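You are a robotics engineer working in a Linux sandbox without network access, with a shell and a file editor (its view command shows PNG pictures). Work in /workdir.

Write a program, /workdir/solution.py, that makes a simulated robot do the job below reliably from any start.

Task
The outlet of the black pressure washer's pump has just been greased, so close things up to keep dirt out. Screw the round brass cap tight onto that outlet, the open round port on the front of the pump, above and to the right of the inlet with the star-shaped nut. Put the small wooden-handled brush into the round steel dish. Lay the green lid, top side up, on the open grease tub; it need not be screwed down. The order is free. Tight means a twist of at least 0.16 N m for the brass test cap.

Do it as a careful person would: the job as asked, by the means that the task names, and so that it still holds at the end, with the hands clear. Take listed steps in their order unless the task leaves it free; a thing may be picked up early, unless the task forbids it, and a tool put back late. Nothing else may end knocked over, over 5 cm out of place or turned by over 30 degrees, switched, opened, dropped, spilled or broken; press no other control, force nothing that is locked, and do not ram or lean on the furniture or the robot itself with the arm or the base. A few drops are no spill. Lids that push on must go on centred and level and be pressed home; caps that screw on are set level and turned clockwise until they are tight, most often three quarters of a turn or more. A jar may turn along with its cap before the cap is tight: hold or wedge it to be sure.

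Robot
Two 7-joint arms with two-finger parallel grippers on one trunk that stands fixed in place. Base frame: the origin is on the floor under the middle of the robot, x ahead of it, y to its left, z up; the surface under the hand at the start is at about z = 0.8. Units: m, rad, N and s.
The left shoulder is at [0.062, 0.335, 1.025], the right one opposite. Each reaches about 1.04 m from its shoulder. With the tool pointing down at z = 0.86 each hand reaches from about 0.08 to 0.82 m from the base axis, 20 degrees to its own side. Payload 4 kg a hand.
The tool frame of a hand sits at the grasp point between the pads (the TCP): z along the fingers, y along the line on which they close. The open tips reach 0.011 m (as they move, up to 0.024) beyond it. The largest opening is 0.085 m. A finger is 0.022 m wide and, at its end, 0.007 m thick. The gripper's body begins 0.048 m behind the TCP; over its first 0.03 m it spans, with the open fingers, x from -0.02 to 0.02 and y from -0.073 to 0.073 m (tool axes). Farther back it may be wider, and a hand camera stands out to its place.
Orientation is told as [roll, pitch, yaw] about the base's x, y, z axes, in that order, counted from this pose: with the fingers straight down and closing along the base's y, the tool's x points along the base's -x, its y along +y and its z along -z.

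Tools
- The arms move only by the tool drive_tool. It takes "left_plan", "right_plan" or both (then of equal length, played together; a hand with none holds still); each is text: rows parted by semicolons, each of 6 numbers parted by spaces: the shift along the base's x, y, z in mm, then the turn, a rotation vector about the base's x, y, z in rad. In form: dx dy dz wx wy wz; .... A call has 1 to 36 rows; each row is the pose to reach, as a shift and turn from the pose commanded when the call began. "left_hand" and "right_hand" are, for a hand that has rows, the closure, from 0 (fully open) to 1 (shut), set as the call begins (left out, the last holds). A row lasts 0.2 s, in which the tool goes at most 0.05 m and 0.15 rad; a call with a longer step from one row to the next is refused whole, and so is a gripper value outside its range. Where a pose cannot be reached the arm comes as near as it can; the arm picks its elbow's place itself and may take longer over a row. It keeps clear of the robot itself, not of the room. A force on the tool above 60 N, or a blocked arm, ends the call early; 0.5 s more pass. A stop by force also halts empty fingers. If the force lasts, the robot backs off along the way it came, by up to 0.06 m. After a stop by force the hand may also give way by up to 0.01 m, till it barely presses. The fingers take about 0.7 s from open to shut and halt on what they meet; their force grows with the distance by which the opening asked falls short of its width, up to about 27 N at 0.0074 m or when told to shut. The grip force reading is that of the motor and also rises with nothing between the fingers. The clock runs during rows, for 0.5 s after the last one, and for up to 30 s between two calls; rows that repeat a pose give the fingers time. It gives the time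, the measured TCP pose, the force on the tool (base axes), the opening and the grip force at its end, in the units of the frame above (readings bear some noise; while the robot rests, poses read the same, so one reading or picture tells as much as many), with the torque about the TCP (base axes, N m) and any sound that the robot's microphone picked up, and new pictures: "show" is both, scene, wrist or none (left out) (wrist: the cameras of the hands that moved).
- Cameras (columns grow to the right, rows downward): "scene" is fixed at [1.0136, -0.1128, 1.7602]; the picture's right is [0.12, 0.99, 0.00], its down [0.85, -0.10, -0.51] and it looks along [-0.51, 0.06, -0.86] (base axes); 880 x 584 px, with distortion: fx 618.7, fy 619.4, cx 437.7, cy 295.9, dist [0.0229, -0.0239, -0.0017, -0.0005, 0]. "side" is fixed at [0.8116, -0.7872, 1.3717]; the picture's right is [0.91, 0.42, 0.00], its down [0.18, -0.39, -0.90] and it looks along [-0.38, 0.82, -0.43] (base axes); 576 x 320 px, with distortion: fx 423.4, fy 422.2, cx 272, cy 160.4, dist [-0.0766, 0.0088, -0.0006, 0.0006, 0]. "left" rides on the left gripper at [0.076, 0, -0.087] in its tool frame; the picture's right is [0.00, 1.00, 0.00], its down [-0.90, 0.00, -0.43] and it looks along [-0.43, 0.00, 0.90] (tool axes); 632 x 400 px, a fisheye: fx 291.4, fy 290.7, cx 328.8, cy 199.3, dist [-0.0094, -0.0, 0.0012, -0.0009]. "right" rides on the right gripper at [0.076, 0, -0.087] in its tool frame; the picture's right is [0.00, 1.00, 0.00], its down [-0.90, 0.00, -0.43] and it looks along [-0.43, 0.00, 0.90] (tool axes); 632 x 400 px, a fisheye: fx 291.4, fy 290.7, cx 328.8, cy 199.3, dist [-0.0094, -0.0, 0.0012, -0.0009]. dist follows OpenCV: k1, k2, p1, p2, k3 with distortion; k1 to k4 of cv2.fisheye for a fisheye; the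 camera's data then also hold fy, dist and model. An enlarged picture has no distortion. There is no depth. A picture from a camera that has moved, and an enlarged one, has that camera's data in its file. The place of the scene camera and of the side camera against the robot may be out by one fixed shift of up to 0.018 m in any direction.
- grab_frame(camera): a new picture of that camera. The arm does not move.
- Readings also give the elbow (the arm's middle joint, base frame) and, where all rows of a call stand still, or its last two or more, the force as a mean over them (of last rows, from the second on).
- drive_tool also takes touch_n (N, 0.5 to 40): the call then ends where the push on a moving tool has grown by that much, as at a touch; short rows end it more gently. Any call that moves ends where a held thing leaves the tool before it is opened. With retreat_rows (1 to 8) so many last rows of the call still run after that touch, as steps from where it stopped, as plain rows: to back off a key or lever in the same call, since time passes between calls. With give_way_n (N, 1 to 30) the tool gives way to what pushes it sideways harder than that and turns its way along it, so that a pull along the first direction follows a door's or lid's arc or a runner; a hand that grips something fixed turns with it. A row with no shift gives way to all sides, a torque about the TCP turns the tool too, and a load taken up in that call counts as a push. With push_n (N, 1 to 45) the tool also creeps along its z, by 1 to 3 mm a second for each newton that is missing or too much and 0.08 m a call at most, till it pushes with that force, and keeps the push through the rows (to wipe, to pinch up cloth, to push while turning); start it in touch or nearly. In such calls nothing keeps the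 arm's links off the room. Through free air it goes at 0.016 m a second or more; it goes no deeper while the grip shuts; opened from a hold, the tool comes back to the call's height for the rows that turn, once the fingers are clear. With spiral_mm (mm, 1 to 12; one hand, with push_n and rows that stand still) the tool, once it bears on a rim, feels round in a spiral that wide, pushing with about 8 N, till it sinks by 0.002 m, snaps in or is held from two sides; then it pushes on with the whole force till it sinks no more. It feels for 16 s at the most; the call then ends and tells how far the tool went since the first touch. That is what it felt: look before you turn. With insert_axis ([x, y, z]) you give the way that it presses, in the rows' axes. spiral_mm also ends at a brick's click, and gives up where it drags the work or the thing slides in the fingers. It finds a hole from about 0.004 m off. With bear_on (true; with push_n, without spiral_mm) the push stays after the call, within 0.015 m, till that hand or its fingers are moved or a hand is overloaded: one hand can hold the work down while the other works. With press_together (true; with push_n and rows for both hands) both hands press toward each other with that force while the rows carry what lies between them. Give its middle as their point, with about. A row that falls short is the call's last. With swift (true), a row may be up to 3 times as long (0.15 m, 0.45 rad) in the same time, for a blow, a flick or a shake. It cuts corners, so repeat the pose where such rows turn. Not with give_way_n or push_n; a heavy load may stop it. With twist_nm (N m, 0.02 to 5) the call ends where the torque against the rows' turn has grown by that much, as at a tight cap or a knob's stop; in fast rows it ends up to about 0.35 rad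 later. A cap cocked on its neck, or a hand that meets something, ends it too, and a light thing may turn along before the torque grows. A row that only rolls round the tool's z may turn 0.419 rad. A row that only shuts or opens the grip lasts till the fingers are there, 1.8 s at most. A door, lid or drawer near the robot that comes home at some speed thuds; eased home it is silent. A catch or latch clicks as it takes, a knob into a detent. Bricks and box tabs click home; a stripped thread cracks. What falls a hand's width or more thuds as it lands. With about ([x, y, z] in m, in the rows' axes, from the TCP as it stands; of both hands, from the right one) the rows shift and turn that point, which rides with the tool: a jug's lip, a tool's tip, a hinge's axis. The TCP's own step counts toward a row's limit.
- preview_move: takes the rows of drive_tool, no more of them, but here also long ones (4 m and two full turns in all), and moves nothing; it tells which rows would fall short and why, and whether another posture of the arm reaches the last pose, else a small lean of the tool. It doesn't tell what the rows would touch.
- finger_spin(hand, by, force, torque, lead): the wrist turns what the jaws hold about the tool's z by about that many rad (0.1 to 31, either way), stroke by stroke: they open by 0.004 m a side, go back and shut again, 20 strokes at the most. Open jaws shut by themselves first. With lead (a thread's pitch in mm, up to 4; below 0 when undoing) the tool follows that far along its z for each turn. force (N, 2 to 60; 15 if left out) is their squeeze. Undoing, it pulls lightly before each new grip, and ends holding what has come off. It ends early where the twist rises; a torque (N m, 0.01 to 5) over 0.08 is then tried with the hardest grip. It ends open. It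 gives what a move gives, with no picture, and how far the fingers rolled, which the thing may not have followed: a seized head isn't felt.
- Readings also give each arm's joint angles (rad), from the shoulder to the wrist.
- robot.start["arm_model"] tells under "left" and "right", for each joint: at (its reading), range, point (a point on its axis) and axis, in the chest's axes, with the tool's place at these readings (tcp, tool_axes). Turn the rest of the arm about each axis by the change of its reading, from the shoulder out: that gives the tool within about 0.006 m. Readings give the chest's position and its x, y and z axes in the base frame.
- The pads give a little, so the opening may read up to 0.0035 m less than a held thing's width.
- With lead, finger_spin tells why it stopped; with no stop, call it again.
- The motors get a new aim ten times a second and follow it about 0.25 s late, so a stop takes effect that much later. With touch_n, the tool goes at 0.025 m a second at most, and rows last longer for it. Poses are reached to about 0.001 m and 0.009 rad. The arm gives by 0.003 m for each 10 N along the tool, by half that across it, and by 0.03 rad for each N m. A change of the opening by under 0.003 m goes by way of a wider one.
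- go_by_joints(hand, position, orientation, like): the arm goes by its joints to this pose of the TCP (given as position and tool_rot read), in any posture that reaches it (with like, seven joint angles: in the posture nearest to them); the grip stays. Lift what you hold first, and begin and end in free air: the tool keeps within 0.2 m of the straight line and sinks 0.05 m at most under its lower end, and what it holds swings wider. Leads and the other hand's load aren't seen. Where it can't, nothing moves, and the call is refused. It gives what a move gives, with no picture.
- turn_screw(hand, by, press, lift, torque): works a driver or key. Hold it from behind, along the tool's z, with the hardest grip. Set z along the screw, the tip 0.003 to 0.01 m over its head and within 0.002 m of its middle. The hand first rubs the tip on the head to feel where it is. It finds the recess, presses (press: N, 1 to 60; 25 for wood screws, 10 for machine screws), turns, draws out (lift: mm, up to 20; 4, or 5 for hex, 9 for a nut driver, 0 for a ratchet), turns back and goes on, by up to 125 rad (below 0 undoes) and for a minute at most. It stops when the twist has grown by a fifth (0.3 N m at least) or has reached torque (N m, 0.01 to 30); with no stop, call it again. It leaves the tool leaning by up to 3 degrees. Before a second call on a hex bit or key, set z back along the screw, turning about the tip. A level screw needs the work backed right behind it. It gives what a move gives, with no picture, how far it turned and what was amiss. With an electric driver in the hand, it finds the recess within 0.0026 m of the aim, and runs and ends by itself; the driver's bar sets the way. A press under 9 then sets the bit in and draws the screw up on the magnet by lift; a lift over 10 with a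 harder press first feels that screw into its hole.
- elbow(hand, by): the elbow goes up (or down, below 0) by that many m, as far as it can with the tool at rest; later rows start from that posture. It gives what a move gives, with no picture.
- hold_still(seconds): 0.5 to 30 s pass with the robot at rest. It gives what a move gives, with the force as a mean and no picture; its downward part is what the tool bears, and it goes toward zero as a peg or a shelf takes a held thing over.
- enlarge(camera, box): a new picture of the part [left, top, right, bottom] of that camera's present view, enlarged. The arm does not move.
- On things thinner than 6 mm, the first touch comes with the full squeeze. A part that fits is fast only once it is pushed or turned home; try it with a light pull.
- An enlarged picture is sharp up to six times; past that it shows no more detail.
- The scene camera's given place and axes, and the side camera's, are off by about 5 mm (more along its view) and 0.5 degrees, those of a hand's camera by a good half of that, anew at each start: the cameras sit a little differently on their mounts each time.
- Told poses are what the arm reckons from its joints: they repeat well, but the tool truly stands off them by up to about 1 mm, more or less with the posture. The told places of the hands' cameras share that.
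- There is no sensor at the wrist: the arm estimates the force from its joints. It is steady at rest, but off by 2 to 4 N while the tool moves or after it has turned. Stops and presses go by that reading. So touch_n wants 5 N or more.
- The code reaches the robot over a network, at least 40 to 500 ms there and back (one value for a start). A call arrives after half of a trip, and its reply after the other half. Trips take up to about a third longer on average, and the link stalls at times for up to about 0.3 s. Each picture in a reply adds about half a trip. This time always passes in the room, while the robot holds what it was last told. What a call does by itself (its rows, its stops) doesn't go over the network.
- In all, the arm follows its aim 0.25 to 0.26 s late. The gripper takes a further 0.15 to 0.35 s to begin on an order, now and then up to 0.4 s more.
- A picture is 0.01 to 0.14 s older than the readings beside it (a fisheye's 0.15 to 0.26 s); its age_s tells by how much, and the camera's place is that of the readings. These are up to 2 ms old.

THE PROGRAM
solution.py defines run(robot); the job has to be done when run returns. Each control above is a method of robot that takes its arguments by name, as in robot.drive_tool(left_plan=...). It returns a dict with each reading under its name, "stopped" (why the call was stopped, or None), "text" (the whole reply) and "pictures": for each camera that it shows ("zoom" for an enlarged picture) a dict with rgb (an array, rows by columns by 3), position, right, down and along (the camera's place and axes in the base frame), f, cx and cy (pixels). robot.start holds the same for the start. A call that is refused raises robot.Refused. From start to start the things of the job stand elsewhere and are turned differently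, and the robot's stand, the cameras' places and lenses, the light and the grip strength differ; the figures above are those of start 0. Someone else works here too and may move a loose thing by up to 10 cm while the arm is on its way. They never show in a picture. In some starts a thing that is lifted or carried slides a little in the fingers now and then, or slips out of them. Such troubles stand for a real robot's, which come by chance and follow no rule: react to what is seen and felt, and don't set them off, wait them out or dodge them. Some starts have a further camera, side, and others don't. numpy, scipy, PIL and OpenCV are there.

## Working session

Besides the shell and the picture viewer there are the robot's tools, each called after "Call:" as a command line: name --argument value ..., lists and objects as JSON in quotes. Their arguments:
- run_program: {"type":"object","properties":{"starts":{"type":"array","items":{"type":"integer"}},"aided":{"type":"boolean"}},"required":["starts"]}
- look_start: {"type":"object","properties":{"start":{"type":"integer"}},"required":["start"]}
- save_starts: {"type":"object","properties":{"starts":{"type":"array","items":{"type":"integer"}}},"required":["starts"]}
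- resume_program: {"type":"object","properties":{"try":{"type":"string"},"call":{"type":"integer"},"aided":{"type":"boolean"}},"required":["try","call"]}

Start 0 reads:
time_s: 0.0
left_position: [0.3418, 0.1572, 1.2018]
left_tool_rot: [0.0, -0.001, 0.0]
left_wrist_force: [0.0, 0.0, 0.0]
left_moment: [0.0, 0.0, 0.0]
left_gripper_width: 0.0851
left_grip_force: 0.0
left_joint angles: [0.408, 0.059, -0.15, 1.3, 0.009, 1.782, 2.585]
left_elbow: [0.084, 0.325, 1.4451]
right_position: [0.3337, -0.1748, 1.2017]
right_tool_rot: [0.0, 0.0, 0.0]
right_wrist_force: [0.0, 0.0, 0.0]
right_moment: [0.0, 0.0, 0.0]
right_gripper_width: 0.0851
right_grip_force: 0.1
right_joint angles: [0.529, 0.016, 0.016, 1.344, 0.0, 1.78, 2.628]
right_elbow: [0.069, -0.331, 1.4461]
chest position: [0.0, -0.0001, 1.0248]
chest axes: [[1.0, -0.0002, 0.0], [0.0002, 1.0, 0.0], [0.0, 0.0, 1.0]]
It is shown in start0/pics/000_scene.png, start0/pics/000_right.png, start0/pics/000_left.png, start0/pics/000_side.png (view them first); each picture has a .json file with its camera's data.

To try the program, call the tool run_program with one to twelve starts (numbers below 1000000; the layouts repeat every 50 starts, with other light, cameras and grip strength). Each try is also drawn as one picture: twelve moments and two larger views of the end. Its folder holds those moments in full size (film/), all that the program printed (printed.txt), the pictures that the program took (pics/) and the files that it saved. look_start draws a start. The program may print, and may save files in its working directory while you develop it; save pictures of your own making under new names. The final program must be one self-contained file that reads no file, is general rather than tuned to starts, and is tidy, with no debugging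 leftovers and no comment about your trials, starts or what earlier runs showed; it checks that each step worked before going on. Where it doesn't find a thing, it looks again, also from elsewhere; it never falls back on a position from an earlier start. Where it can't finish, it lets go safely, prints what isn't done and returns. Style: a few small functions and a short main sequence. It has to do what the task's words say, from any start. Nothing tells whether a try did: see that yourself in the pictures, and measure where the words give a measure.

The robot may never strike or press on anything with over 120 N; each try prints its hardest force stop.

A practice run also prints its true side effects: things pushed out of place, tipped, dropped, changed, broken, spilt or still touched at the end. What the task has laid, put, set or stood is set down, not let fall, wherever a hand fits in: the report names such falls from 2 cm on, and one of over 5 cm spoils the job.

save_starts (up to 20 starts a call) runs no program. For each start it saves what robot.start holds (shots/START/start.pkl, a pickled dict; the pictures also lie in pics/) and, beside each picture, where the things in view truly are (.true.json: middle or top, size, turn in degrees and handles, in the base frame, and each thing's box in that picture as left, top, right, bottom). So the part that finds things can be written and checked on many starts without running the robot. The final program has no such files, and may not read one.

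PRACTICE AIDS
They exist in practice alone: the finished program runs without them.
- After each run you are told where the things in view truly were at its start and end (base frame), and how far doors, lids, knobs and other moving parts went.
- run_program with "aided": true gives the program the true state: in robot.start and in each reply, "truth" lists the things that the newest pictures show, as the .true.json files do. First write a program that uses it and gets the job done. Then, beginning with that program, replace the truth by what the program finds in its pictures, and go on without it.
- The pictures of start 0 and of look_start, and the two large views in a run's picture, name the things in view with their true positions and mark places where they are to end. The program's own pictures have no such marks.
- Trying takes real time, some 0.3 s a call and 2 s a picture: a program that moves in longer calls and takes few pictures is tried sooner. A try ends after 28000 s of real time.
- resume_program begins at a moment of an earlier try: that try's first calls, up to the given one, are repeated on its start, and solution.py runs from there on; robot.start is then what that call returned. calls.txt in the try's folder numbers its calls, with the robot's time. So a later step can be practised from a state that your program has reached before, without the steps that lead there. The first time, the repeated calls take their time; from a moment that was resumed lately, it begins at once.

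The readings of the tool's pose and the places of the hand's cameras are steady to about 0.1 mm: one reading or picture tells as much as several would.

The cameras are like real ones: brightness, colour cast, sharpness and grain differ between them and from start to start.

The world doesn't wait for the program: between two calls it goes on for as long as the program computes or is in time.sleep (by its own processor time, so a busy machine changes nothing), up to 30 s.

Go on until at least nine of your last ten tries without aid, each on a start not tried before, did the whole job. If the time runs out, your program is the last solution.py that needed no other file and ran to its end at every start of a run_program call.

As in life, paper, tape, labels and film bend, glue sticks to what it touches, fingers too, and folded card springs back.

```bash
cd /workdir; ls -laR . | head -50; nproc; free -g; python3 -c "import cv2, numpy, scipy; print(cv2.__version__, numpy.__version__, scipy.__version__)"; cat start0/pics/*.json
```

```text
.:
total 16
drwxr-xr-x  4 agent agent 4096 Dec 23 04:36 .
drwxr-xr-x 22 root  root  4096 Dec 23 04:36 ..
drwxr-xr-x  2 agent agent 4096 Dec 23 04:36 pics
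drwxr-xr-x  3 agent agent 4096 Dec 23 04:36 start0

./pics:
total 8
drwxr-xr-x 2 agent agent 4096 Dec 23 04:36 .
drwxr-xr-x 4 agent agent 4096 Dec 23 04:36 ..

./start0:
total 12
drwxr-xr-x 3 agent agent 4096 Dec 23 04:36 .
drwxr-xr-x 4 agent agent 4096 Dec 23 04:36 ..
drwxr-xr-x 2 agent agent 4096 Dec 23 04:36 pics

./start0/pics:
total 1596
drwxr-xr-x 2 agent agent   4096 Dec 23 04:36 .
drwxr-xr-x 3 agent agent   4096 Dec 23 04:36 ..
-rw-r--r-- 1 agent agent    270 Jan  1  1970 000_left.json
-rw-r--r-- 1 agent agent 378456 Jan  1  1970 000_left.png
-rw-r--r-- 1 agent agent    268 Jan  1  1970 000_right.json
-rw-r--r-- 1 agent agent 364150 Jan  1  1970 000_right.png
-rw-r--r-- 1 agent agent    277 Jan  1  1970 000_scene.json
-rw-r--r-- 1 agent agent 611235 Jan  1  1970 000_scene.png
-rw-r--r-- 1 agent agent    277 Jan  1  1970 000_side.json
-rw-r--r-- 1 agent agent 246944 Jan  1  1970 000_side.png
2
               total        used        free      shared  buff/cache   available
Mem:               3           0           3           0           0           3
Swap:              0           0           0
4.12.0 2.3.5 1.16.1
{"position": [0.2664, 0.1568, 1.2884], "right": [0.0001, 1.0, 0.0015], "down": [0.9025, -0.0008, 0.4306], "along": [0.4306, 0.0013, -0.9025], "f": 291.4, "cx": 328.8, "cy": 199.3, "fy": 290.7, "dist": [-0.0094, -0.0, 0.0012, -0.0009], "model": "fisheye", "age_s": 0.217}{"position": [0.2579, -0.1742, 1.2887], "right": [0.0007, 1.0, 0.0014], "down": [0.9023, -0.0012, 0.431], "along": [0.431, 0.0009, -0.9023], "f": 291.4, "cx": 328.8, "cy": 199.3, "fy": 290.7, "dist": [-0.0094, -0.0, 0.0012, -0.0009], "model": "fisheye", "age_s": 0.22}{"position": [1.0136, -0.1128, 1.7602], "right": [0.1206, 0.9927, 0.0], "down": [0.8521, -0.1035, -0.5131], "along": [-0.5093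, 0.0619, -0.8584], "f": 618.7, "cx": 437.7, "cy": 295.9, "fy": 619.4, "dist": [0.0229, -0.0239, -0.0017, -0.0005, 0], "model": "radial", "age_s": 0.11}{"position": [0.8116, -0.7872, 1.3717], "right": [0.9079, 0.4192, 0.0], "down": [0.1786, -0.3869, -0.9047], "along": [-0.3792, 0.8213, -0.4261], "f": 423.4, "cx": 272.0, "cy": 160.4, "fy": 422.2, "dist": [-0.0766, 0.0088, -0.0006, 0.0006, 0], "model": "radial", "age_s": 0.088}
```

View /workdir/start0/pics/000_scene.png

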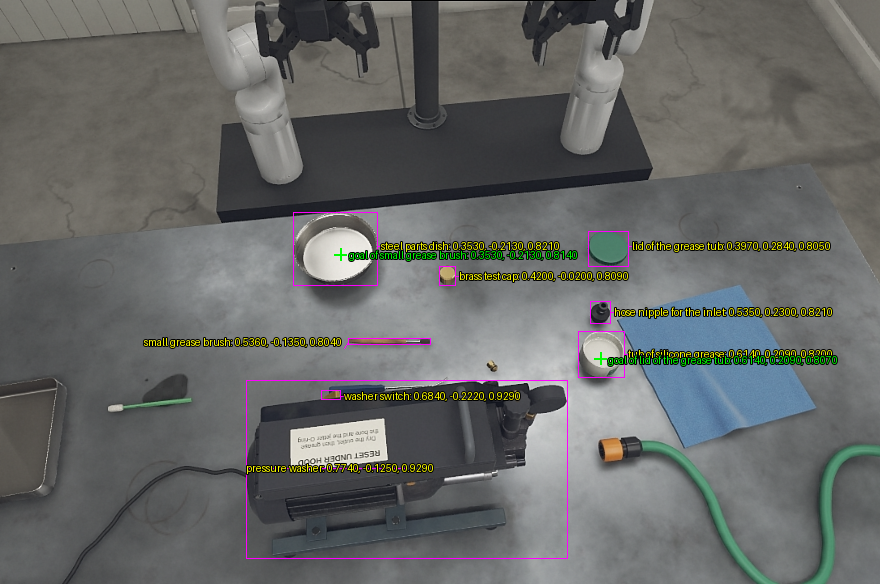

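View /workdir/start0/pics/000_right.png

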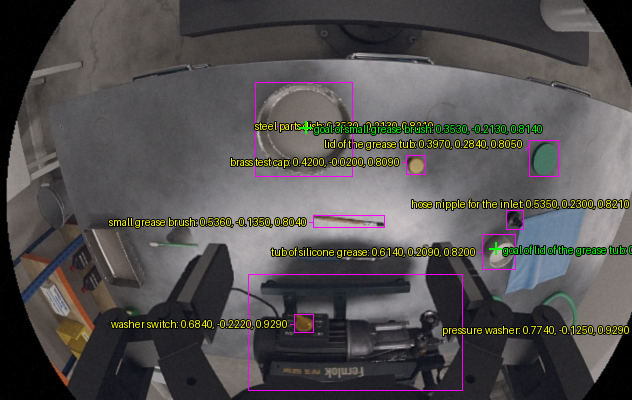

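View /workdir/start0/pics/000_left.png

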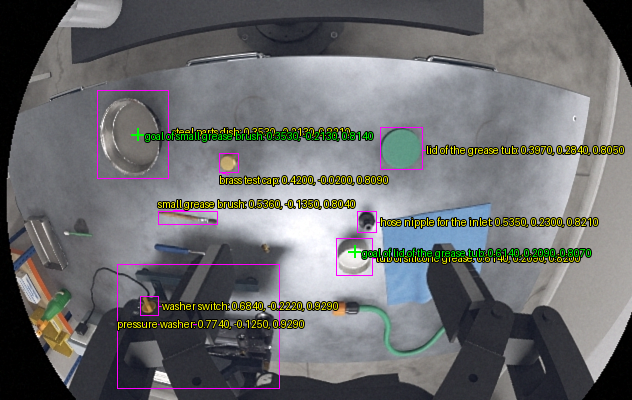

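View /workdir/start0/pics/000_side.png

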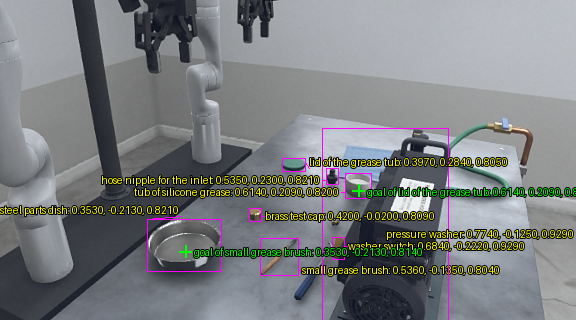

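Call:
save_starts --starts '[0,1,2,3,4,5,6,7,8,9,10,11,12,13,14,15,16,17,18,19]'

```text
shots/0: start.pkl, pics/000_scene.true.json, pics/000_right.true.json, pics/000_left.true.json, pics/000_side.true.json
shots/1: start.pkl, pics/000_scene.true.json, pics/000_right.true.json, pics/000_left.true.json, pics/000_side.true.json
shots/2: start.pkl, pics/000_scene.true.json, pics/000_right.true.json, pics/000_left.true.json, pics/000_side.true.json
shots/3: start.pkl, pics/000_scene.true.json, pics/000_right.true.json, pics/000_left.true.json, pics/000_side.true.json
shots/4: start.pkl, pics/000_scene.true.json, pics/000_right.true.json, pics/000_left.true.json, pics/000_side.true.json
shots/5: start.pkl, pics/000_scene.true.json, pics/000_right.true.json, pics/000_left.true.json, pics/000_side.true.json
shots/6: start.pkl, pics/000_scene.true.json, pics/000_right.true.json, pics/000_left.true.json, pics/000_side.true.json
shots/7: start.pkl, pics/000_scene.true.json, pics/000_right.true.json, pics/000_left.true.json, pics/000_side.true.json
shots/8: start.pkl, pics/000_scene.true.json, pics/000_right.true.json, pics/000_left.true.json, pics/000_side.true.json
shots/9: start.pkl, pics/000_scene.true.json, pics/000_right.true.json, pics/000_left.true.json, pics/000_side.true.json
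shots/10: start.pkl, pics/000_scene.true.json, pics/000_right.true.json, pics/000_left.true.json, pics/000_side.true.json
shots/11: start.pkl, pics/000_scene.true.json, pics/000_right.true.json, pics/000_left.true.json, pics/000_side.true.json
shots/12: start.pkl, pics/000_scene.true.json, pics/000_right.true.json, pics/000_left.true.json, pics/000_side.true.json
shots/13: start.pkl, pics/000_scene.true.json, pics/000_right.true.json, pics/000_left.true.json, pics/000_side.true.json
shots/14: start.pkl, pics/000_scene.true.json, pics/000_right.true.json, pics/000_left.true.json, pics/000_side.true.json
shots/15: start.pkl, pics/000_scene.true.json, pics/000_right.true.json, pics/000_left.true.json, pics/000_side.true.json
shots/16: start.pkl, pics/000_scene.true.json, pics/000_right.true.json, pics/000_left.true.json, pics/000_side.true.json
shots/17: start.pkl, pics/000_scene.true.json, pics/000_right.true.json, pics/000_left.true.json, pics/000_side.true.json
shots/18: start.pkl, pics/000_scene.true.json, pics/000_right.true.json, pics/000_left.true.json, pics/000_side.true.json
shots/19: start.pkl, pics/000_scene.true.json, pics/000_right.true.json, pics/000_left.true.json, pics/000_side.true.json
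```

```bash
cd /workdir; ls shots/0 shots/0/pics; cat shots/0/pics/000_scene.true.json; echo; python3 -c "
import pickle
s=pickle.load(open('shots/0/start.pkl','rb'))
for k,v in s.items():
    if k=='pictures':
        for c,p in v.items(): print(c,{a:(b if a!='rgb' else b.shape) for a,b in p.items()})
    else: print(k,v)
"
```

```text
shots/0:
pics
start.pkl

shots/0/pics:
000_left.json
000_left.png
000_left.true.json
000_right.json
000_right.png
000_right.true.json
000_scene.json
000_scene.png
000_scene.true.json
000_side.json
000_side.png
000_side.true.json
{"time_s": 0.0, "things": [{"name": "small grease brush", "centre": [0.536, -0.135, 0.804], "size": [0.14, 0.009, 0.009], "yaw": 82.0, "tilt": 23, "foot_top_z": [0.798, 0.811], "box": [348, 338, 430, 344]}, {"name": "parts dish", "top": [0.353, -0.213, 0.814], "size": [0.094, 0.094], "yaw": 177.0}, {"name": "pressure washer", "centre": [0.774, -0.125, 0.929], "size": [0.403, 0.258, 0.17], "yaw": -90.0, "tilt": 90, "foot_top_z": [0.8, 1.057], "box": [246, 380, 567, 558]}, {"name": "lid of the grease tub", "centre": [0.397, 0.284, 0.805], "size": [0.072, 0.071, 0.011], "yaw": 148.0, "tilt": 0, "foot_top_z": [0.8, 0.811], "box": [588, 231, 628, 266]}, {"name": "tub of silicone grease", "centre": [0.614, 0.209, 0.82], "size": [0.066, 0.066, 0.04], "yaw": 137.0, "tilt": 0, "foot_top_z": [0.8, 0.84], "box": [578, 331, 624, 377]}, {"name": "steel parts dish", "centre": [0.353, -0.213, 0.821], "size": [0.15, 0.146, 0.042], "yaw": 177.0, "tilt": 0, "foot_top_z": [0.8, 0.842], "box": [293, 212, 377, 285]}, {"name": "brass test cap", "centre": [0.42, -0.02, 0.809], "size": [0.03, 0.03, 0.019], "yaw": -90.0, "tilt": 0, "foot_top_z": [0.8, 0.819], "box": [439, 266, 455, 285]}, {"name": "hose nipple for the inlet", "centre":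 [0.535, 0.23, 0.821], "size": [0.032, 0.032, 0.042], "yaw": -90.0, "tilt": 0, "foot_top_z": [0.8, 0.842], "box": [590, 301, 610, 323]}, {"name": "washer switch", "centre": [0.684, -0.222, 0.929], "handles": [[0.678, -0.222, 0.929]], "moves": "turns", "axis": [1.0, 0.0, 0.0], "pivot": [0.691, -0.222, 0.929], "now": 0.0, "shut_open": [0.0, 90.0], "box": [321, 390, 340, 399]}]}
stopped None
text time_s: 0.0
left_position: [0.3418, 0.1572, 1.2018]
left_tool_rot: [0.0, -0.001, 0.0]
left_wrist_force: [0.0, 0.0, 0.0]
left_moment: [0.0, 0.0, 0.0]
left_gripper_width: 0.0851
left_grip_force: 0.0
left_joint angles: [0.408, 0.059, -0.15, 1.3, 0.009, 1.782, 2.585]
left_elbow: [0.084, 0.325, 1.4451]
right_position: [0.3337, -0.1748, 1.2017]
right_tool_rot: [0.0, 0.0, 0.0]
right_wrist_force: [0.0, 0.0, 0.0]
right_moment: [0.0, 0.0, 0.0]
right_gripper_width: 0.0851
right_grip_force: 0.1
right_joint angles: [0.529, 0.016, 0.016, 1.344, 0.0, 1.78, 2.628]
right_elbow: [0.069, -0.331, 1.4461]
chest position: [0.0, -0.0001, 1.0248]
chest axes: [[1.0, -0.0002, 0.0], [0.0002, 1.0, 0.0], [0.0, 0.0, 1.0]]
time_s 0.0
left_position [0.3418, 0.1572, 1.2018]
left_tool_rot [0.0, -0.001, 0.0]
left_wrist_force [0.0, 0.0, 0.0]
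left_moment [0.0, 0.0, 0.0]
left_gripper_width 0.0851
left_grip_force 0.0
left_joint angles [0.408, 0.059, -0.15, 1.3, 0.009, 1.782, 2.585]
left_elbow [0.084, 0.325, 1.4451]
right_position [0.3337, -0.1748, 1.2017]
right_tool_rot [0.0, 0.0, 0.0]
right_wrist_force [0.0, 0.0, 0.0]
right_moment [0.0, 0.0, 0.0]
right_gripper_width 0.0851
right_grip_force 0.1
right_joint angles [0.529, 0.016, 0.016, 1.344, 0.0, 1.78, 2.628]
right_elbow [0.069, -0.331, 1.4461]
chest position [0.0, -0.0001, 1.0248]
chest axes [[1.0, -0.0002, 0.0], [0.0002, 1.0, 0.0], [0.0, 0.0, 1.0]]
scene {'position': array([ 1.0136, -0.1128,  1.7602]), 'right': array([0.1206, 0.9927, 0.    ]), 'down': array([ 0.8521, -0.1035, -0.5131]), 'along': array([-0.5093,  0.0619, -0.8584]), 'f': 618.7, 'cx': 437.7, 'cy': 295.9, 'fy': 619.4, 'dist': array([ 0.0229, -0.0239, -0.0017, -0.0005,  0.    ]), 'model': 'radial', 'age_s': 0.11, 'rgb': (584, 880, 3)}
right {'position': array([ 0.2579, -0.1742,  1.2887]), 'right': array([7.0e-04, 1.0e+00, 1.4e-03]), 'down': array([ 0.9023, -0.0012,  0.431 ]), 'along': array([ 4.310e-01,  9.000e-04, -9.023e-01]), 'f': 291.4, 'cx': 328.8, 'cy': 199.3, 'fy': 290.7, 'dist': array([-0.0094, -0.    ,  0.0012, -0.0009]), 'model': 'fisheye', 'age_s': 0.22, 'rgb': (400, 632, 3)}
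left {'position': array([0.2664, 0.1568, 1.2884]), 'right': array([1.0e-04, 1.0e+00, 1.5e-03]), 'down': array([ 9.025e-01, -8.000e-04,  4.306e-01]), 'along': array([ 0.4306,  0.0013, -0.9025]), 'f': 291.4, 'cx': 328.8, 'cy': 199.3, 'fy': 290.7, 'dist': array([-0.0094, -0.    ,  0.0012, -0.0009]), 'model': 'fisheye', 'age_s': 0.217, 'rgb': (400, 632, 3)}
side {'position': array([ 0.8116, -0.7872,  1.3717]), 'right': array([0.9079, 0.4192, 0.    ]), 'down': array([ 0.1786, -0.3869, -0.9047]), 'along': array([-0.3792,  0.8213, -0.4261]), 'f': 423.4, 'cx': 272.0, 'cy': 160.4, 'fy': 422.2, 'dist': array([-0.0766,  0.0088, -0.0006,  0.0006,  0.    ]), 'model': 'radial', 'age_s': 0.088, 'rgb': (320, 576, 3)}
arm_model {'left': {'at': [0.40806, 0.05952, -0.1508, 1.29957, 0.00925, 1.78285, 2.58501], 'range': [[-3.05433, 3.05433], [-2.19911, 2.19911], [-3.05433, 3.05433], [0.03491, 2.53073], [-3.05433, 3.05433], [-2.04204, 2.04204], [-3.05433, 3.05433]], 'point': [[0.06, 0.33, -0.1284], [0.0621, 0.3349, 0.0], [0.0762, 0.3358, 0.21], [0.0843, 0.3254, 0.4201], [0.2539, 0.2124, 0.4641], [0.3417, 0.1575, 0.4864], [0.3416, 0.1573, 0.319]], 'axis': [[0.0, 0.0, -1.0], [0.3969, 0.9179, 0.0], [0.0546, -0.0236, 0.9982], [0.5301, 0.8479, -0.0089], [0.8299, -0.5166, 0.2108], [0.5285, 0.849, 0.0], [0.0004, -0.0002, -1.0]], 'slides': [False, False, False, False, False, False, False], 'tcp': [0.3417, 0.1573, 0.1769], 'tool_axes': [[-1.0, 0.0001, -0.0004], [0.0001, 1.0, -0.0002], [0.0004, -0.0002, -1.0]]}, 'right': {'at': [0.52814, 0.01641, 0.01623, 1.3439, 0.00035, 1.78076, 2.62916], 'range': [[-3.05433, 3.05433], [-2.19911, 2.19911], [-3.05433, 3.05433], [0.03491, 2.53073], [-3.05433, 3.05433], [-2.04204, 2.04204], [-3.05433, 3.05433]], 'point': [[0.06, -0.33, -0.1284], [0.0627, -0.3346, 0.0],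 [0.0689, -0.3384, 0.2104], [0.0687, -0.3311, 0.4207], [0.2433, -0.2257, 0.4643], [0.3335, -0.1748, 0.4864], [0.3336, -0.1747, 0.319]], 'axis': [[0.0, 0.0, 1.0], [-0.5039, 0.8638, 0.0], [-0.0141, -0.0082, -0.9999], [-0.4898, 0.8718, -0.0003], [-0.8525, -0.4791, -0.209], [-0.4898, 0.8719, -0.0007], [-0.0008, 0.0003, 1.0]], 'slides': [False, False, False, False, False, False, False], 'tcp': [0.3337, -0.1748, 0.1769], 'tool_axes': [[-1.0, 0.0007, -0.0008], [0.0007, 1.0, -0.0003], [0.0008, -0.0003, -1.0]]}}
```

Call:
save_starts --starts '[20,21,22,23,24,25,26,27,28,29,30,31,32,33,34,35,36,37,38,39]'

```text
shots/20: start.pkl, pics/000_scene.true.json, pics/000_right.true.json, pics/000_left.true.json, pics/000_side.true.json
shots/21: start.pkl, pics/000_scene.true.json, pics/000_right.true.json, pics/000_left.true.json, pics/000_side.true.json
shots/22: start.pkl, pics/000_scene.true.json, pics/000_right.true.json, pics/000_left.true.json, pics/000_side.true.json
shots/23: start.pkl, pics/000_scene.true.json, pics/000_right.true.json, pics/000_left.true.json, pics/000_side.true.json
shots/24: start.pkl, pics/000_scene.true.json, pics/000_right.true.json, pics/000_left.true.json, pics/000_side.true.json
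shots/25: start.pkl, pics/000_scene.true.json, pics/000_right.true.json, pics/000_left.true.json, pics/000_side.true.json
shots/26: start.pkl, pics/000_scene.true.json, pics/000_right.true.json, pics/000_left.true.json, pics/000_side.true.json
shots/27: start.pkl, pics/000_scene.true.json, pics/000_right.true.json, pics/000_left.true.json, pics/000_side.true.json
shots/28: start.pkl, pics/000_scene.true.json, pics/000_right.true.json, pics/000_left.true.json, pics/000_side.true.json
shots/29: start.pkl, pics/000_scene.true.json, pics/000_right.true.json, pics/000_left.true.json, pics/000_side.true.json
shots/30: start.pkl, pics/000_scene.true.json, pics/000_right.true.json, pics/000_left.true.json, pics/000_side.true.json
shots/31: start.pkl, pics/000_scene.true.json, pics/000_right.true.json, pics/000_left.true.json, pics/000_side.true.json
shots/32: start.pkl, pics/000_scene.true.json, pics/000_right.true.json, pics/000_left.true.json, pics/000_side.true.json
shots/33: start.pkl, pics/000_scene.true.json, pics/000_right.true.json, pics/000_left.true.json, pics/000_side.true.json
shots/34: start.pkl, pics/000_scene.true.json, pics/000_right.true.json, pics/000_left.true.json, pics/000_side.true.json
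shots/35: start.pkl, pics/000_scene.true.json, pics/000_right.true.json, pics/000_left.true.json, pics/000_side.true.json
shots/36: start.pkl, pics/000_scene.true.json, pics/000_right.true.json, pics/000_left.true.json, pics/000_side.true.json
shots/37: start.pkl, pics/000_scene.true.json, pics/000_right.true.json, pics/000_left.true.json, pics/000_side.true.json
shots/38: start.pkl, pics/000_scene.true.json, pics/000_right.true.json, pics/000_left.true.json, pics/000_side.true.json
shots/39: start.pkl, pics/000_scene.true.json, pics/000_right.true.json, pics/000_left.true.json, pics/000_side.true.json
```

```bash
cd /workdir; mkdir -p dev view; cat > dev/sheet.py <<'E'
import pickle,sys,cv2,numpy as np
cam=sys.argv[1]; out=sys.argv[2]; ids=[int(a) for a in sys.argv[3:]]
ims=[]
for i in ids:
    s=pickle.load(open(f'shots/{i}/start.pkl','rb'))
    if cam not in s['pictures']: continue
    im=s['pictures'][cam]['rgb'][:,:,::-1].copy()
    im=cv2.resize(im,(800,530))
    cv2.putText(im,str(i),(10,30),0,1,(0,0,255),2)
    ims.append(im)
while len(ims)%2: ims.append(ims[0]*0)
cv2.imwrite(out,np.vstack([np.hstack(ims[k:k+2]) for k in range(0,len(ims),2)]))
E
python3 dev/sheet.py scene view/a.png 0 1 2 3 4 5; python3 dev/sheet.py scene view/b.png 6 7 8 9 10 11
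python3 - <<'E'
import pickle,json,glob
for i in range(20):
    s=pickle.load(open(f'shots/{i}/start.pkl','rb'))
    T={}
    for f in glob.glob(f'shots/{i}/pics/*.true.json'):
        for t in json.load(open(f))['things']: T[t['name']]=t
    print(i,s['left_position'],s['right_position'],s['chest position'],{c:(p['rgb'].shape,p['f']) for c,p in s['pictures'].items()}, s['pictures']['scene']['position'])
    for n,t in T.items(): print('    ',n,t.get('centre',t.get('top')),t.get('size'),t.get('yaw'),t.get('tilt'))
E
```

```text
0 [0.3418, 0.1572, 1.2018] [0.3337, -0.1748, 1.2017] [0.0, -0.0001, 1.0248] {'scene': ((584, 880, 3), 618.7), 'right': ((400, 632, 3), 291.4), 'left': ((400, 632, 3), 291.4), 'side': ((320, 576, 3), 423.4)} [ 1.0136 -0.1128  1.7602]
     small grease brush [0.536, -0.135, 0.804] [0.14, 0.009, 0.009] 82.0 23
     parts dish [0.353, -0.213, 0.814] [0.094, 0.094] 177.0 None
     pressure washer [0.774, -0.125, 0.929] [0.403, 0.258, 0.17] -90.0 90
     lid of the grease tub [0.397, 0.284, 0.805] [0.072, 0.071, 0.011] 148.0 0
     tub of silicone grease [0.614, 0.209, 0.82] [0.066, 0.066, 0.04] 137.0 0
     steel parts dish [0.353, -0.213, 0.821] [0.15, 0.146, 0.042] 177.0 0
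     brass test cap [0.42, -0.02, 0.809] [0.03, 0.03, 0.019] -90.0 0
     hose nipple for the inlet [0.535, 0.23, 0.821] [0.032, 0.032, 0.042] -90.0 0
     washer switch [0.684, -0.222, 0.929] None None None
1 [0.3647, 0.0918, 1.2015] [0.2839, -0.2469, 1.2513] [-0.0, 0.0001, 1.025] {'scene': ((584, 880, 3), 571.8), 'right': ((400, 632, 3), 291.4), 'left': ((400, 632, 3), 291.4), 'side': ((320, 576, 3), 402.9)} [0.5974 0.4475 1.7858]
     small grease brush [0.536, -0.235, 0.804] [0.14, 0.009, 0.009] 82.0 23
     parts dish [0.467, -0.459, 0.814] [0.094, 0.094] -32.0 None
     pressure washer [0.774, -0.225, 0.929] [0.403, 0.258, 0.17] -90.0 90
     lid of the grease tub [0.313, 0.177, 0.805] [0.072, 0.071, 0.011] -60.0 0
     tub of silicone grease [0.449, 0.244, 0.82] [0.066, 0.066, 0.04] -21.0 0
     hose nipple for the inlet [0.535, 0.13, 0.821] [0.032, 0.032, 0.042] -90.0 0
     brass test cap [0.42, -0.12, 0.809] [0.03, 0.03, 0.019] -90.0 0
2 [0.3556, 0.1199, 1.2016] [0.3214, -0.1962, 1.2012] [-0.0001, -0.0, 1.0249] {'scene': ((584, 880, 3), 570.1), 'right': ((400, 632, 3), 291.4), 'left': ((400, 632, 3), 291.4), 'side': ((320, 576, 3), 423.4)} [ 0.6507 -0.7588  1.5785]
     small grease brush [0.536, -0.135, 0.804] [0.14, 0.009, 0.009] 82.0 23
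     parts dish [0.4, -0.397, 0.814] [0.094, 0.094] 43.0 None
     pressure washer [0.774, -0.125, 0.929] [0.403, 0.258, 0.17] -90.0 90
     lid of the grease tub [0.428, 0.29, 0.805] [0.072, 0.071, 0.011] -49.0 0
     tub of silicone grease [0.64, 0.164, 0.82] [0.066, 0.066, 0.04] 32.0 0
     brass test cap [0.42, -0.02, 0.809] [0.03, 0.03, 0.019] -90.0 0
     hose nipple for the inlet [0.535, 0.23, 0.821] [0.032, 0.032, 0.042] -90.0 0
     steel parts dish [0.4, -0.397, 0.821] [0.15, 0.146, 0.042] 43.0 0
3 [0.3571, 0.1199, 1.2014] [0.3495, -0.1391, 1.2018] [0.0001, 0.0, 1.0248] {'scene': ((584, 880, 3), 709.3), 'right': ((400, 632, 3), 291.4), 'left': ((400, 632, 3), 291.4), 'side': ((320, 576, 3), 409.8)} [ 0.8232 -0.7106  1.5061]
     small grease brush [0.586, -0.135, 0.804] [0.14, 0.009, 0.009] 82.0 23
     parts dish [0.459, -0.19, 0.814] [0.094, 0.094] 172.0 None
     pressure washer [0.824, -0.125, 0.929] [0.403, 0.258, 0.17] -90.0 90
     lid of the grease tub [0.444, 0.291, 0.805] [0.072, 0.071, 0.011] -179.0 0
     tub of silicone grease [0.513, 0.072, 0.82] [0.066, 0.066, 0.04] -127.0 0
     steel parts dish [0.459, -0.19, 0.821] [0.15, 0.146, 0.042] 172.0 0
     brass test cap [0.47, -0.02, 0.809] [0.03, 0.03, 0.019] -90.0 0
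4 [0.37, 0.0648, 1.2013] [0.3068, -0.2181, 1.2432] [-0.0001, -0.0001, 1.0248] {'scene': ((584, 880, 3), 653.9), 'right': ((400, 632, 3), 291.4), 'left': ((400, 632, 3), 291.4), 'side': ((320, 576, 3), 355.0)} [1.01   0.4033 1.6061]
     small grease brush [0.536, -0.185, 0.804] [0.14, 0.009, 0.009] 82.0 23
     parts dish [0.421, -0.453, 0.814] [0.094, 0.094] 98.0 None
     pressure washer [0.774, -0.175, 0.929] [0.403, 0.258, 0.17] -90.0 90
     lid of the grease tub [0.454, 0.281, 0.805] [0.072, 0.071, 0.011] -69.0 0
     tub of silicone grease [0.623, 0.124, 0.82] [0.066, 0.066, 0.04] 104.0 0
     brass test cap [0.42, -0.07, 0.809] [0.03, 0.03, 0.019] -90.0 0
     hose nipple for the inlet [0.535, 0.18, 0.821] [0.032, 0.032, 0.042] -90.0 0
     pressure knob [0.766, -0.038, 1.031] None None None
5 [0.3674, 0.0819, 1.2279] [0.3142, -0.2068, 1.2016] [-0.0, -0.0001, 1.0249] {'scene': ((584, 880, 3), 783.1), 'right': ((400, 632, 3), 291.4), 'left': ((400, 632, 3), 291.4), 'side': ((320, 576, 3), 423.4)} [ 1.2415 -0.051   1.6243]
     small grease brush [0.586, -0.185, 0.804] [0.14, 0.009, 0.009] 82.0 23
     parts dish [0.399, -0.361, 0.814] [0.094, 0.094] -53.0 None
     pressure washer [0.824, -0.175, 0.929] [0.403, 0.258, 0.17] -90.0 90
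     lid of the grease tub [0.344, 0.298, 0.805] [0.072, 0.071, 0.011] 24.0 0
     tub of silicone grease [0.585, 0.093, 0.82] [0.066, 0.066, 0.04] -114.0 0
     steel parts dish [0.399, -0.361, 0.821] [0.15, 0.146, 0.042] -53.0 0
     brass test cap [0.47, -0.07, 0.809] [0.03, 0.03, 0.019] -90.0 0
6 [0.3665, 0.0839, 1.202] [0.3519, -0.2961, 1.2015] [0.0, 0.0, 1.0247] {'scene': ((584, 880, 3), 783.1), 'right': ((400, 632, 3), 291.4), 'left': ((400, 632, 3), 291.4), 'side': ((320, 576, 3), 423.4)} [1.2191 0.164  2.0137]
     small grease brush [0.536, -0.185, 0.804] [0.14, 0.009, 0.009] 82.0 23
     parts dish [0.32, -0.309, 0.814] [0.094, 0.094] -49.0 None
     pressure washer [0.774, -0.175, 0.929] [0.403, 0.258, 0.17] -90.0 90
     lid of the grease tub [0.503, 0.037, 0.805] [0.072, 0.071, 0.011] -36.0 0
     tub of silicone grease [0.354, 0.195, 0.82] [0.066, 0.066, 0.04] 12.0 0
     steel parts dish [0.32, -0.309, 0.821] [0.15, 0.146, 0.042] -49.0 0
     brass test cap [0.42, -0.07, 0.809] [0.03, 0.03, 0.019] -90.0 0
     hose nipple for the inlet [0.535, 0.18, 0.821] [0.032, 0.032, 0.042] -90.0 0
     washer switch [0.684, -0.272, 0.929] None None None
7 [0.3716, 0.0602, 1.2021] [0.365, -0.2814, 1.2014] [0.0, 0.0001, 1.0249] {'scene': ((584, 880, 3), 699.7), 'right': ((400, 632, 3), 291.4), 'left': ((400, 632, 3), 291.4), 'side': ((320, 576, 3), 397.9)} [1.0336 0.522  1.5874]
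     small grease brush [0.636, -0.185, 0.804] [0.14, 0.009, 0.009] 82.0 23
     parts dish [0.452, -0.316, 0.814] [0.094, 0.094] 137.0 None
     pressure washer [0.874, -0.175, 0.929] [0.403, 0.258, 0.17] -90.0 90
     lid of the grease tub [0.546, 0.238, 0.805] [0.072, 0.071, 0.011] -1.0 0
     tub of silicone grease [0.382, 0.073, 0.82] [0.066, 0.066, 0.04] 82.0 0
     steel parts dish [0.452, -0.316, 0.821] [0.15, 0.146, 0.042] 137.0 0
     brass test cap [0.52, -0.07, 0.809] [0.03, 0.03, 0.019] -90.0 0
8 [0.4597, 0.0049, 1.2019] [0.3386, -0.3122, 1.2018] [-0.0001, 0.0, 1.0249] {'scene': ((584, 880, 3), 696.6), 'right': ((400, 632, 3), 291.4), 'left': ((400, 632, 3), 291.4), 'side': ((320, 576, 3), 423.4)} [ 0.7684 -0.7975  1.5762]
     small grease brush [0.586, -0.235, 0.804] [0.14, 0.009, 0.009] 82.0 23
     parts dish [0.365, -0.366, 0.814] [0.094, 0.094] 15.0 None
     pressure washer [0.824, -0.224, 0.929] [0.403, 0.258, 0.17] -90.0 90
     lid of the grease tub [0.374, 0.261, 0.805] [0.072, 0.071, 0.011] 107.0 0
     tub of silicone grease [0.365, -0.207, 0.82] [0.066, 0.066, 0.04] -25.0 0
     steel parts dish [0.365, -0.366, 0.821] [0.15, 0.146, 0.042] 15.0 0
     pressure knob [0.816, -0.087, 1.031] None None None
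     brass test cap [0.47, -0.12, 0.809] [0.03, 0.03, 0.019] -90.0 0
     hose nipple for the inlet [0.585, 0.13, 0.821] [0.032, 0.032, 0.042] -90.0 0
     inlet swivel nut [0.764, -0.069, 0.911] None None None
     inlet screen [0.764, -0.069, 0.911] [0.024, 0.024, 0.007] -90.0 90
     brass jetter [0.657, -0.069, 0.806] [0.013, 0.013, 0.018] 28.0 94
9 [0.362, 0.1025, 1.2357] [0.3311, -0.179, 1.2011] [0.0001, -0.0, 1.0249] {'scene': ((584, 880, 3), 783.1), 'right': ((400, 632, 3), 291.4), 'left': ((400, 632, 3), 291.4), 'side': ((320, 576, 3), 423.4)} [ 1.2103 -0.8648  1.8444]
     small grease brush [0.636, -0.235, 0.804] [0.14, 0.009, 0.009] 82.0 23
     parts dish [0.506, -0.286, 0.814] [0.094, 0.094] 107.0 None
     pressure washer [0.874, -0.225, 0.929] [0.403, 0.258, 0.17] -90.0 90
     lid of the grease tub [0.465, 0.239, 0.805] [0.072, 0.071, 0.011] -164.0 0
     tub of silicone grease [0.39, 0.11, 0.82] [0.066, 0.066, 0.04] 80.0 0
     brass test cap [0.52, -0.12, 0.809] [0.03, 0.03, 0.019] -90.0 0
     steel parts dish [0.506, -0.286, 0.821] [0.15, 0.146, 0.042] 107.0 0
10 [0.373, 0.049, 1.2016] [0.3091, -0.2145, 1.2327] [0.0002, 0.0001, 1.0249] {'scene': ((584, 880, 3), 695.9), 'right': ((400, 632, 3), 291.4), 'left': ((400, 632, 3), 291.4), 'side': ((320, 576, 3), 423.4)} [ 1.1787 -0.0777  1.707 ]
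     small grease brush [0.586, -0.185, 0.804] [0.14, 0.009, 0.009] 82.0 23
     parts dish [0.411, -0.313, 0.814] [0.094, 0.094] -59.0 None
     pressure washer [0.824, -0.175, 0.929] [0.403, 0.258, 0.17] -90.0 90
     lid of the grease tub [0.333, 0.284, 0.805] [0.072, 0.071, 0.011] 18.0 0
     tub of silicone grease [0.375, -0.089, 0.82] [0.066, 0.066, 0.04] 36.0 0
     brass test cap [0.47, -0.07, 0.809] [0.03, 0.03, 0.019] -90.0 0
     steel parts dish [0.411, -0.313, 0.821] [0.15, 0.146, 0.042] -59.0 0
11 [0.4571, 0.0488, 1.2016] [0.2933, -0.2371, 1.2471] [0.0, 0.0, 1.0248] {'scene': ((584, 880, 3), 635.1), 'right': ((400, 632, 3), 291.4), 'left': ((400, 632, 3), 291.4), 'side': ((320, 576, 3), 382.7)} [1.1937 0.3208 1.6217]
     small grease brush [0.636, -0.235, 0.804] [0.14, 0.009, 0.009] 82.0 23
     parts dish [0.474, -0.477, 0.814] [0.094, 0.094] -39.0 None
     pressure washer [0.874, -0.225, 0.929] [0.403, 0.258, 0.17] -90.0 90
     lid of the grease tub [0.601, -0.036, 0.805] [0.072, 0.071, 0.011] -55.0 0
     tub of silicone grease [0.525, 0.239, 0.82] [0.066, 0.066, 0.04] -65.0 0
     brass test cap [0.52, -0.12, 0.809] [0.03, 0.03, 0.019] -90.0 0
     hose nipple for the inlet [0.635, 0.13, 0.821] [0.032, 0.032, 0.042] -90.0 0
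12 [0.3677, 0.08, 1.2015] [0.3556, -0.2919, 1.2017] [-0.0001, 0.0001, 1.0247] {'scene': ((584, 880, 3), 698.9), 'right': ((400, 632, 3), 291.4), 'left': ((400, 632, 3), 291.4), 'side': ((320, 576, 3), 423.4)} [0.8327 0.3627 1.7095]
     small grease brush [0.586, -0.185, 0.804] [0.14, 0.009, 0.009] 82.0 23
     parts dish [0.475, -0.308, 0.814] [0.094, 0.094] 92.0 None
     pressure washer [0.824, -0.175, 0.929] [0.403, 0.258, 0.17] -90.0 90
     lid of the grease tub [0.495, 0.119, 0.805] [0.072, 0.071, 0.011] -43.0 0
     tub of silicone grease [0.394, -0.037, 0.82] [0.066, 0.066, 0.04] -143.0 0
     steel parts dish [0.475, -0.308, 0.821] [0.15, 0.146, 0.042] 92.0 0
     brass test cap [0.47, -0.07, 0.809] [0.03, 0.03, 0.019] -90.0 0
13 [0.3522, 0.1319, 1.2018] [0.3447, -0.15, 1.2016] [0.0001, 0.0, 1.025] {'scene': ((584, 880, 3), 605.0), 'right': ((400, 632, 3), 291.4), 'left': ((400, 632, 3), 291.4), 'side': ((320, 576, 3), 399.5)} [ 1.1019 -0.5167  1.5384]
     small grease brush [0.586, -0.135, 0.804] [0.14, 0.009, 0.009] 82.0 23
     parts dish [0.5, -0.293, 0.814] [0.094, 0.094] 1.0 None
     pressure washer [0.824, -0.125, 0.929] [0.403, 0.258, 0.17] -90.0 90
     lid of the grease tub [0.343, 0.436, 0.805] [0.072, 0.071, 0.011] 138.0 0
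     tub of silicone grease [0.503, -0.09, 0.82] [0.066, 0.066, 0.04] 92.0 0
     brass test cap [0.47, -0.02, 0.809] [0.03, 0.03, 0.019] -90.0 0
     steel parts dish [0.5, -0.293, 0.821] [0.15, 0.146, 0.042] 1.0 0
14 [0.3572, 0.118, 1.2019] [0.3203, -0.1974, 1.2017] [-0.0001, -0.0, 1.0248] {'scene': ((584, 880, 3), 631.7), 'right': ((400, 632, 3), 291.4), 'left': ((400, 632, 3), 291.4), 'side': ((320, 576, 3), 423.4)} [ 0.8421 -0.6937  1.5583]
     small grease brush [0.586, -0.135, 0.804] [0.14, 0.009, 0.009] 82.0 23
     parts dish [0.445, -0.351, 0.814] [0.094, 0.094] -75.0 None
     pressure washer [0.824, -0.125, 0.929] [0.403, 0.258, 0.17] -90.0 90
     lid of the grease tub [0.435, 0.344, 0.805] [0.072, 0.071, 0.011] -145.0 0
     tub of silicone grease [0.482, 0.188, 0.82] [0.066, 0.066, 0.04] 49.0 0
     brass test cap [0.47, -0.02, 0.809] [0.03, 0.03, 0.019] -90.0 0
     steel parts dish [0.445, -0.351, 0.821] [0.15, 0.146, 0.042] -75.0 0
15 [0.3474, 0.1453, 1.2019] [0.3429, -0.1548, 1.2015] [-0.0, -0.0001, 1.0247] {'scene': ((584, 880, 3), 607.3), 'right': ((400, 632, 3), 291.4), 'left': ((400, 632, 3), 291.4), 'side': ((320, 576, 3), 423.4)} [0.6141 0.8552 1.6496]
     small grease brush [0.586, -0.135, 0.804] [0.14, 0.009, 0.009] 82.0 23
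     parts dish [0.42, -0.173, 0.814] [0.094, 0.094] 105.0 None
     pressure washer [0.824, -0.125, 0.929] [0.403, 0.258, 0.17] -90.0 90
     lid of the grease tub [0.432, 0.445, 0.805] [0.072, 0.071, 0.011] -136.0 0
     tub of silicone grease [0.335, 0.175, 0.82] [0.066, 0.066, 0.04] -4.0 0
     steel parts dish [0.42, -0.173, 0.821] [0.15, 0.146, 0.042] 105.0 0
     brass test cap [0.47, -0.02, 0.809] [0.03, 0.03, 0.019] -90.0 0
16 [0.3654, 0.0887, 1.2017] [0.3116, -0.2107, 1.2589] [-0.0001, -0.0, 1.025] {'scene': ((584, 880, 3), 713.8), 'right': ((400, 632, 3), 291.4), 'left': ((400, 632, 3), 291.4), 'side': ((320, 576, 3), 377.4)} [1.0796 0.3474 1.5853]
     small grease brush [0.586, -0.135, 0.804] [0.14, 0.009, 0.009] 82.0 23
     parts dish [0.389, -0.382, 0.814] [0.094, 0.094] -14.0 None
     pressure washer [0.824, -0.125, 0.929] [0.403, 0.258, 0.17] -90.0 90
     lid of the grease tub [0.338, 0.231, 0.805] [0.072, 0.071, 0.011] -114.0 0
     tub of silicone grease [0.355, -0.086, 0.82] [0.066, 0.066, 0.04] -23.0 0
     brass test cap [0.47, -0.02, 0.809] [0.03, 0.03, 0.019] -90.0 0
17 [0.4579, 0.0416, 1.2016] [0.3492, -0.2997, 1.2013] [0.0001, 0.0, 1.0247] {'scene': ((584, 880, 3), 758.7), 'right': ((400, 632, 3), 291.4), 'left': ((400, 632, 3), 291.4), 'side': ((320, 576, 3), 423.4)} [0.988  0.182  1.7325]
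     small grease brush [0.536, -0.235, 0.804] [0.14, 0.009, 0.009] 82.0 23
     parts dish [0.384, -0.365, 0.814] [0.094, 0.094] -120.0 None
     pressure washer [0.774, -0.224, 0.929] [0.403, 0.258, 0.17] -90.0 90
     lid of the grease tub [0.395, 0.19, 0.805] [0.072, 0.071, 0.011] 130.0 0
     tub of silicone grease [0.444, 0.042, 0.82] [0.066, 0.066, 0.04] -180.0 0
     pressure knob [0.766, -0.087, 1.031] None None None
     steel parts dish [0.384, -0.365, 0.821] [0.15, 0.146, 0.042] -120.0 0
     hose nipple for the inlet [0.535, 0.13, 0.821] [0.032, 0.032, 0.042] -90.0 0
     inlet swivel nut [0.714, -0.069, 0.911] None None None
     brass test cap [0.42, -0.12, 0.809] [0.03, 0.03, 0.019] -90.0 0
     washer switch [0.684, -0.322, 0.929] None None None
     brass jetter [0.607, -0.069, 0.806] [0.013, 0.013, 0.018] 28.0 94
18 [0.3684, 0.0782, 1.2295] [0.3753, -0.2658, 1.2022] [0.0001, -0.0, 1.0248] {'scene': ((584, 880, 3), 564.1), 'right': ((400, 632, 3), 291.4), 'left': ((400, 632, 3), 291.4), 'side': ((320, 576, 3), 423.4)} [ 1.1207 -0.5803  1.5592]
     small grease brush [0.636, -0.185, 0.804] [0.14, 0.009, 0.009] 82.0 23
     parts dish [0.457, -0.386, 0.814] [0.094, 0.094] 76.0 None
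     pressure washer [0.874, -0.174, 0.929] [0.403, 0.258, 0.17] -90.0 90
     lid of the grease tub [0.495, 0.344, 0.805] [0.072, 0.071, 0.011] -17.0 0
     tub of silicone grease [0.501, 0.035, 0.82] [0.066, 0.066, 0.04] -36.0 0
     steel parts dish [0.457, -0.386, 0.821] [0.15, 0.146, 0.042] 76.0 0
19 [0.3686, 0.0758, 1.2021] [0.313, -0.2086, 1.2258] [0.0001, 0.0, 1.0248] {'scene': ((584, 880, 3), 679.0), 'right': ((400, 632, 3), 291.4), 'left': ((400, 632, 3), 291.4), 'side': ((320, 576, 3), 423.4)} [1.0566 0.5703 1.6329]
     small grease brush [0.586, -0.185, 0.804] [0.14, 0.009, 0.009] 82.0 23
     parts dish [0.403, -0.296, 0.814] [0.094, 0.094] 154.0 None
     pressure washer [0.824, -0.175, 0.929] [0.403, 0.258, 0.17] -90.0 90
     lid of the grease tub [0.465, 0.37, 0.805] [0.072, 0.071, 0.011] 129.0 0
     tub of silicone grease [0.487, 0.058, 0.82] [0.066, 0.066, 0.04] -8.0 0
     brass test cap [0.47, -0.07, 0.809] [0.03, 0.03, 0.019] -90.0 0
     steel parts dish [0.403, -0.296, 0.821] [0.15, 0.146, 0.042] 154.0 0
```

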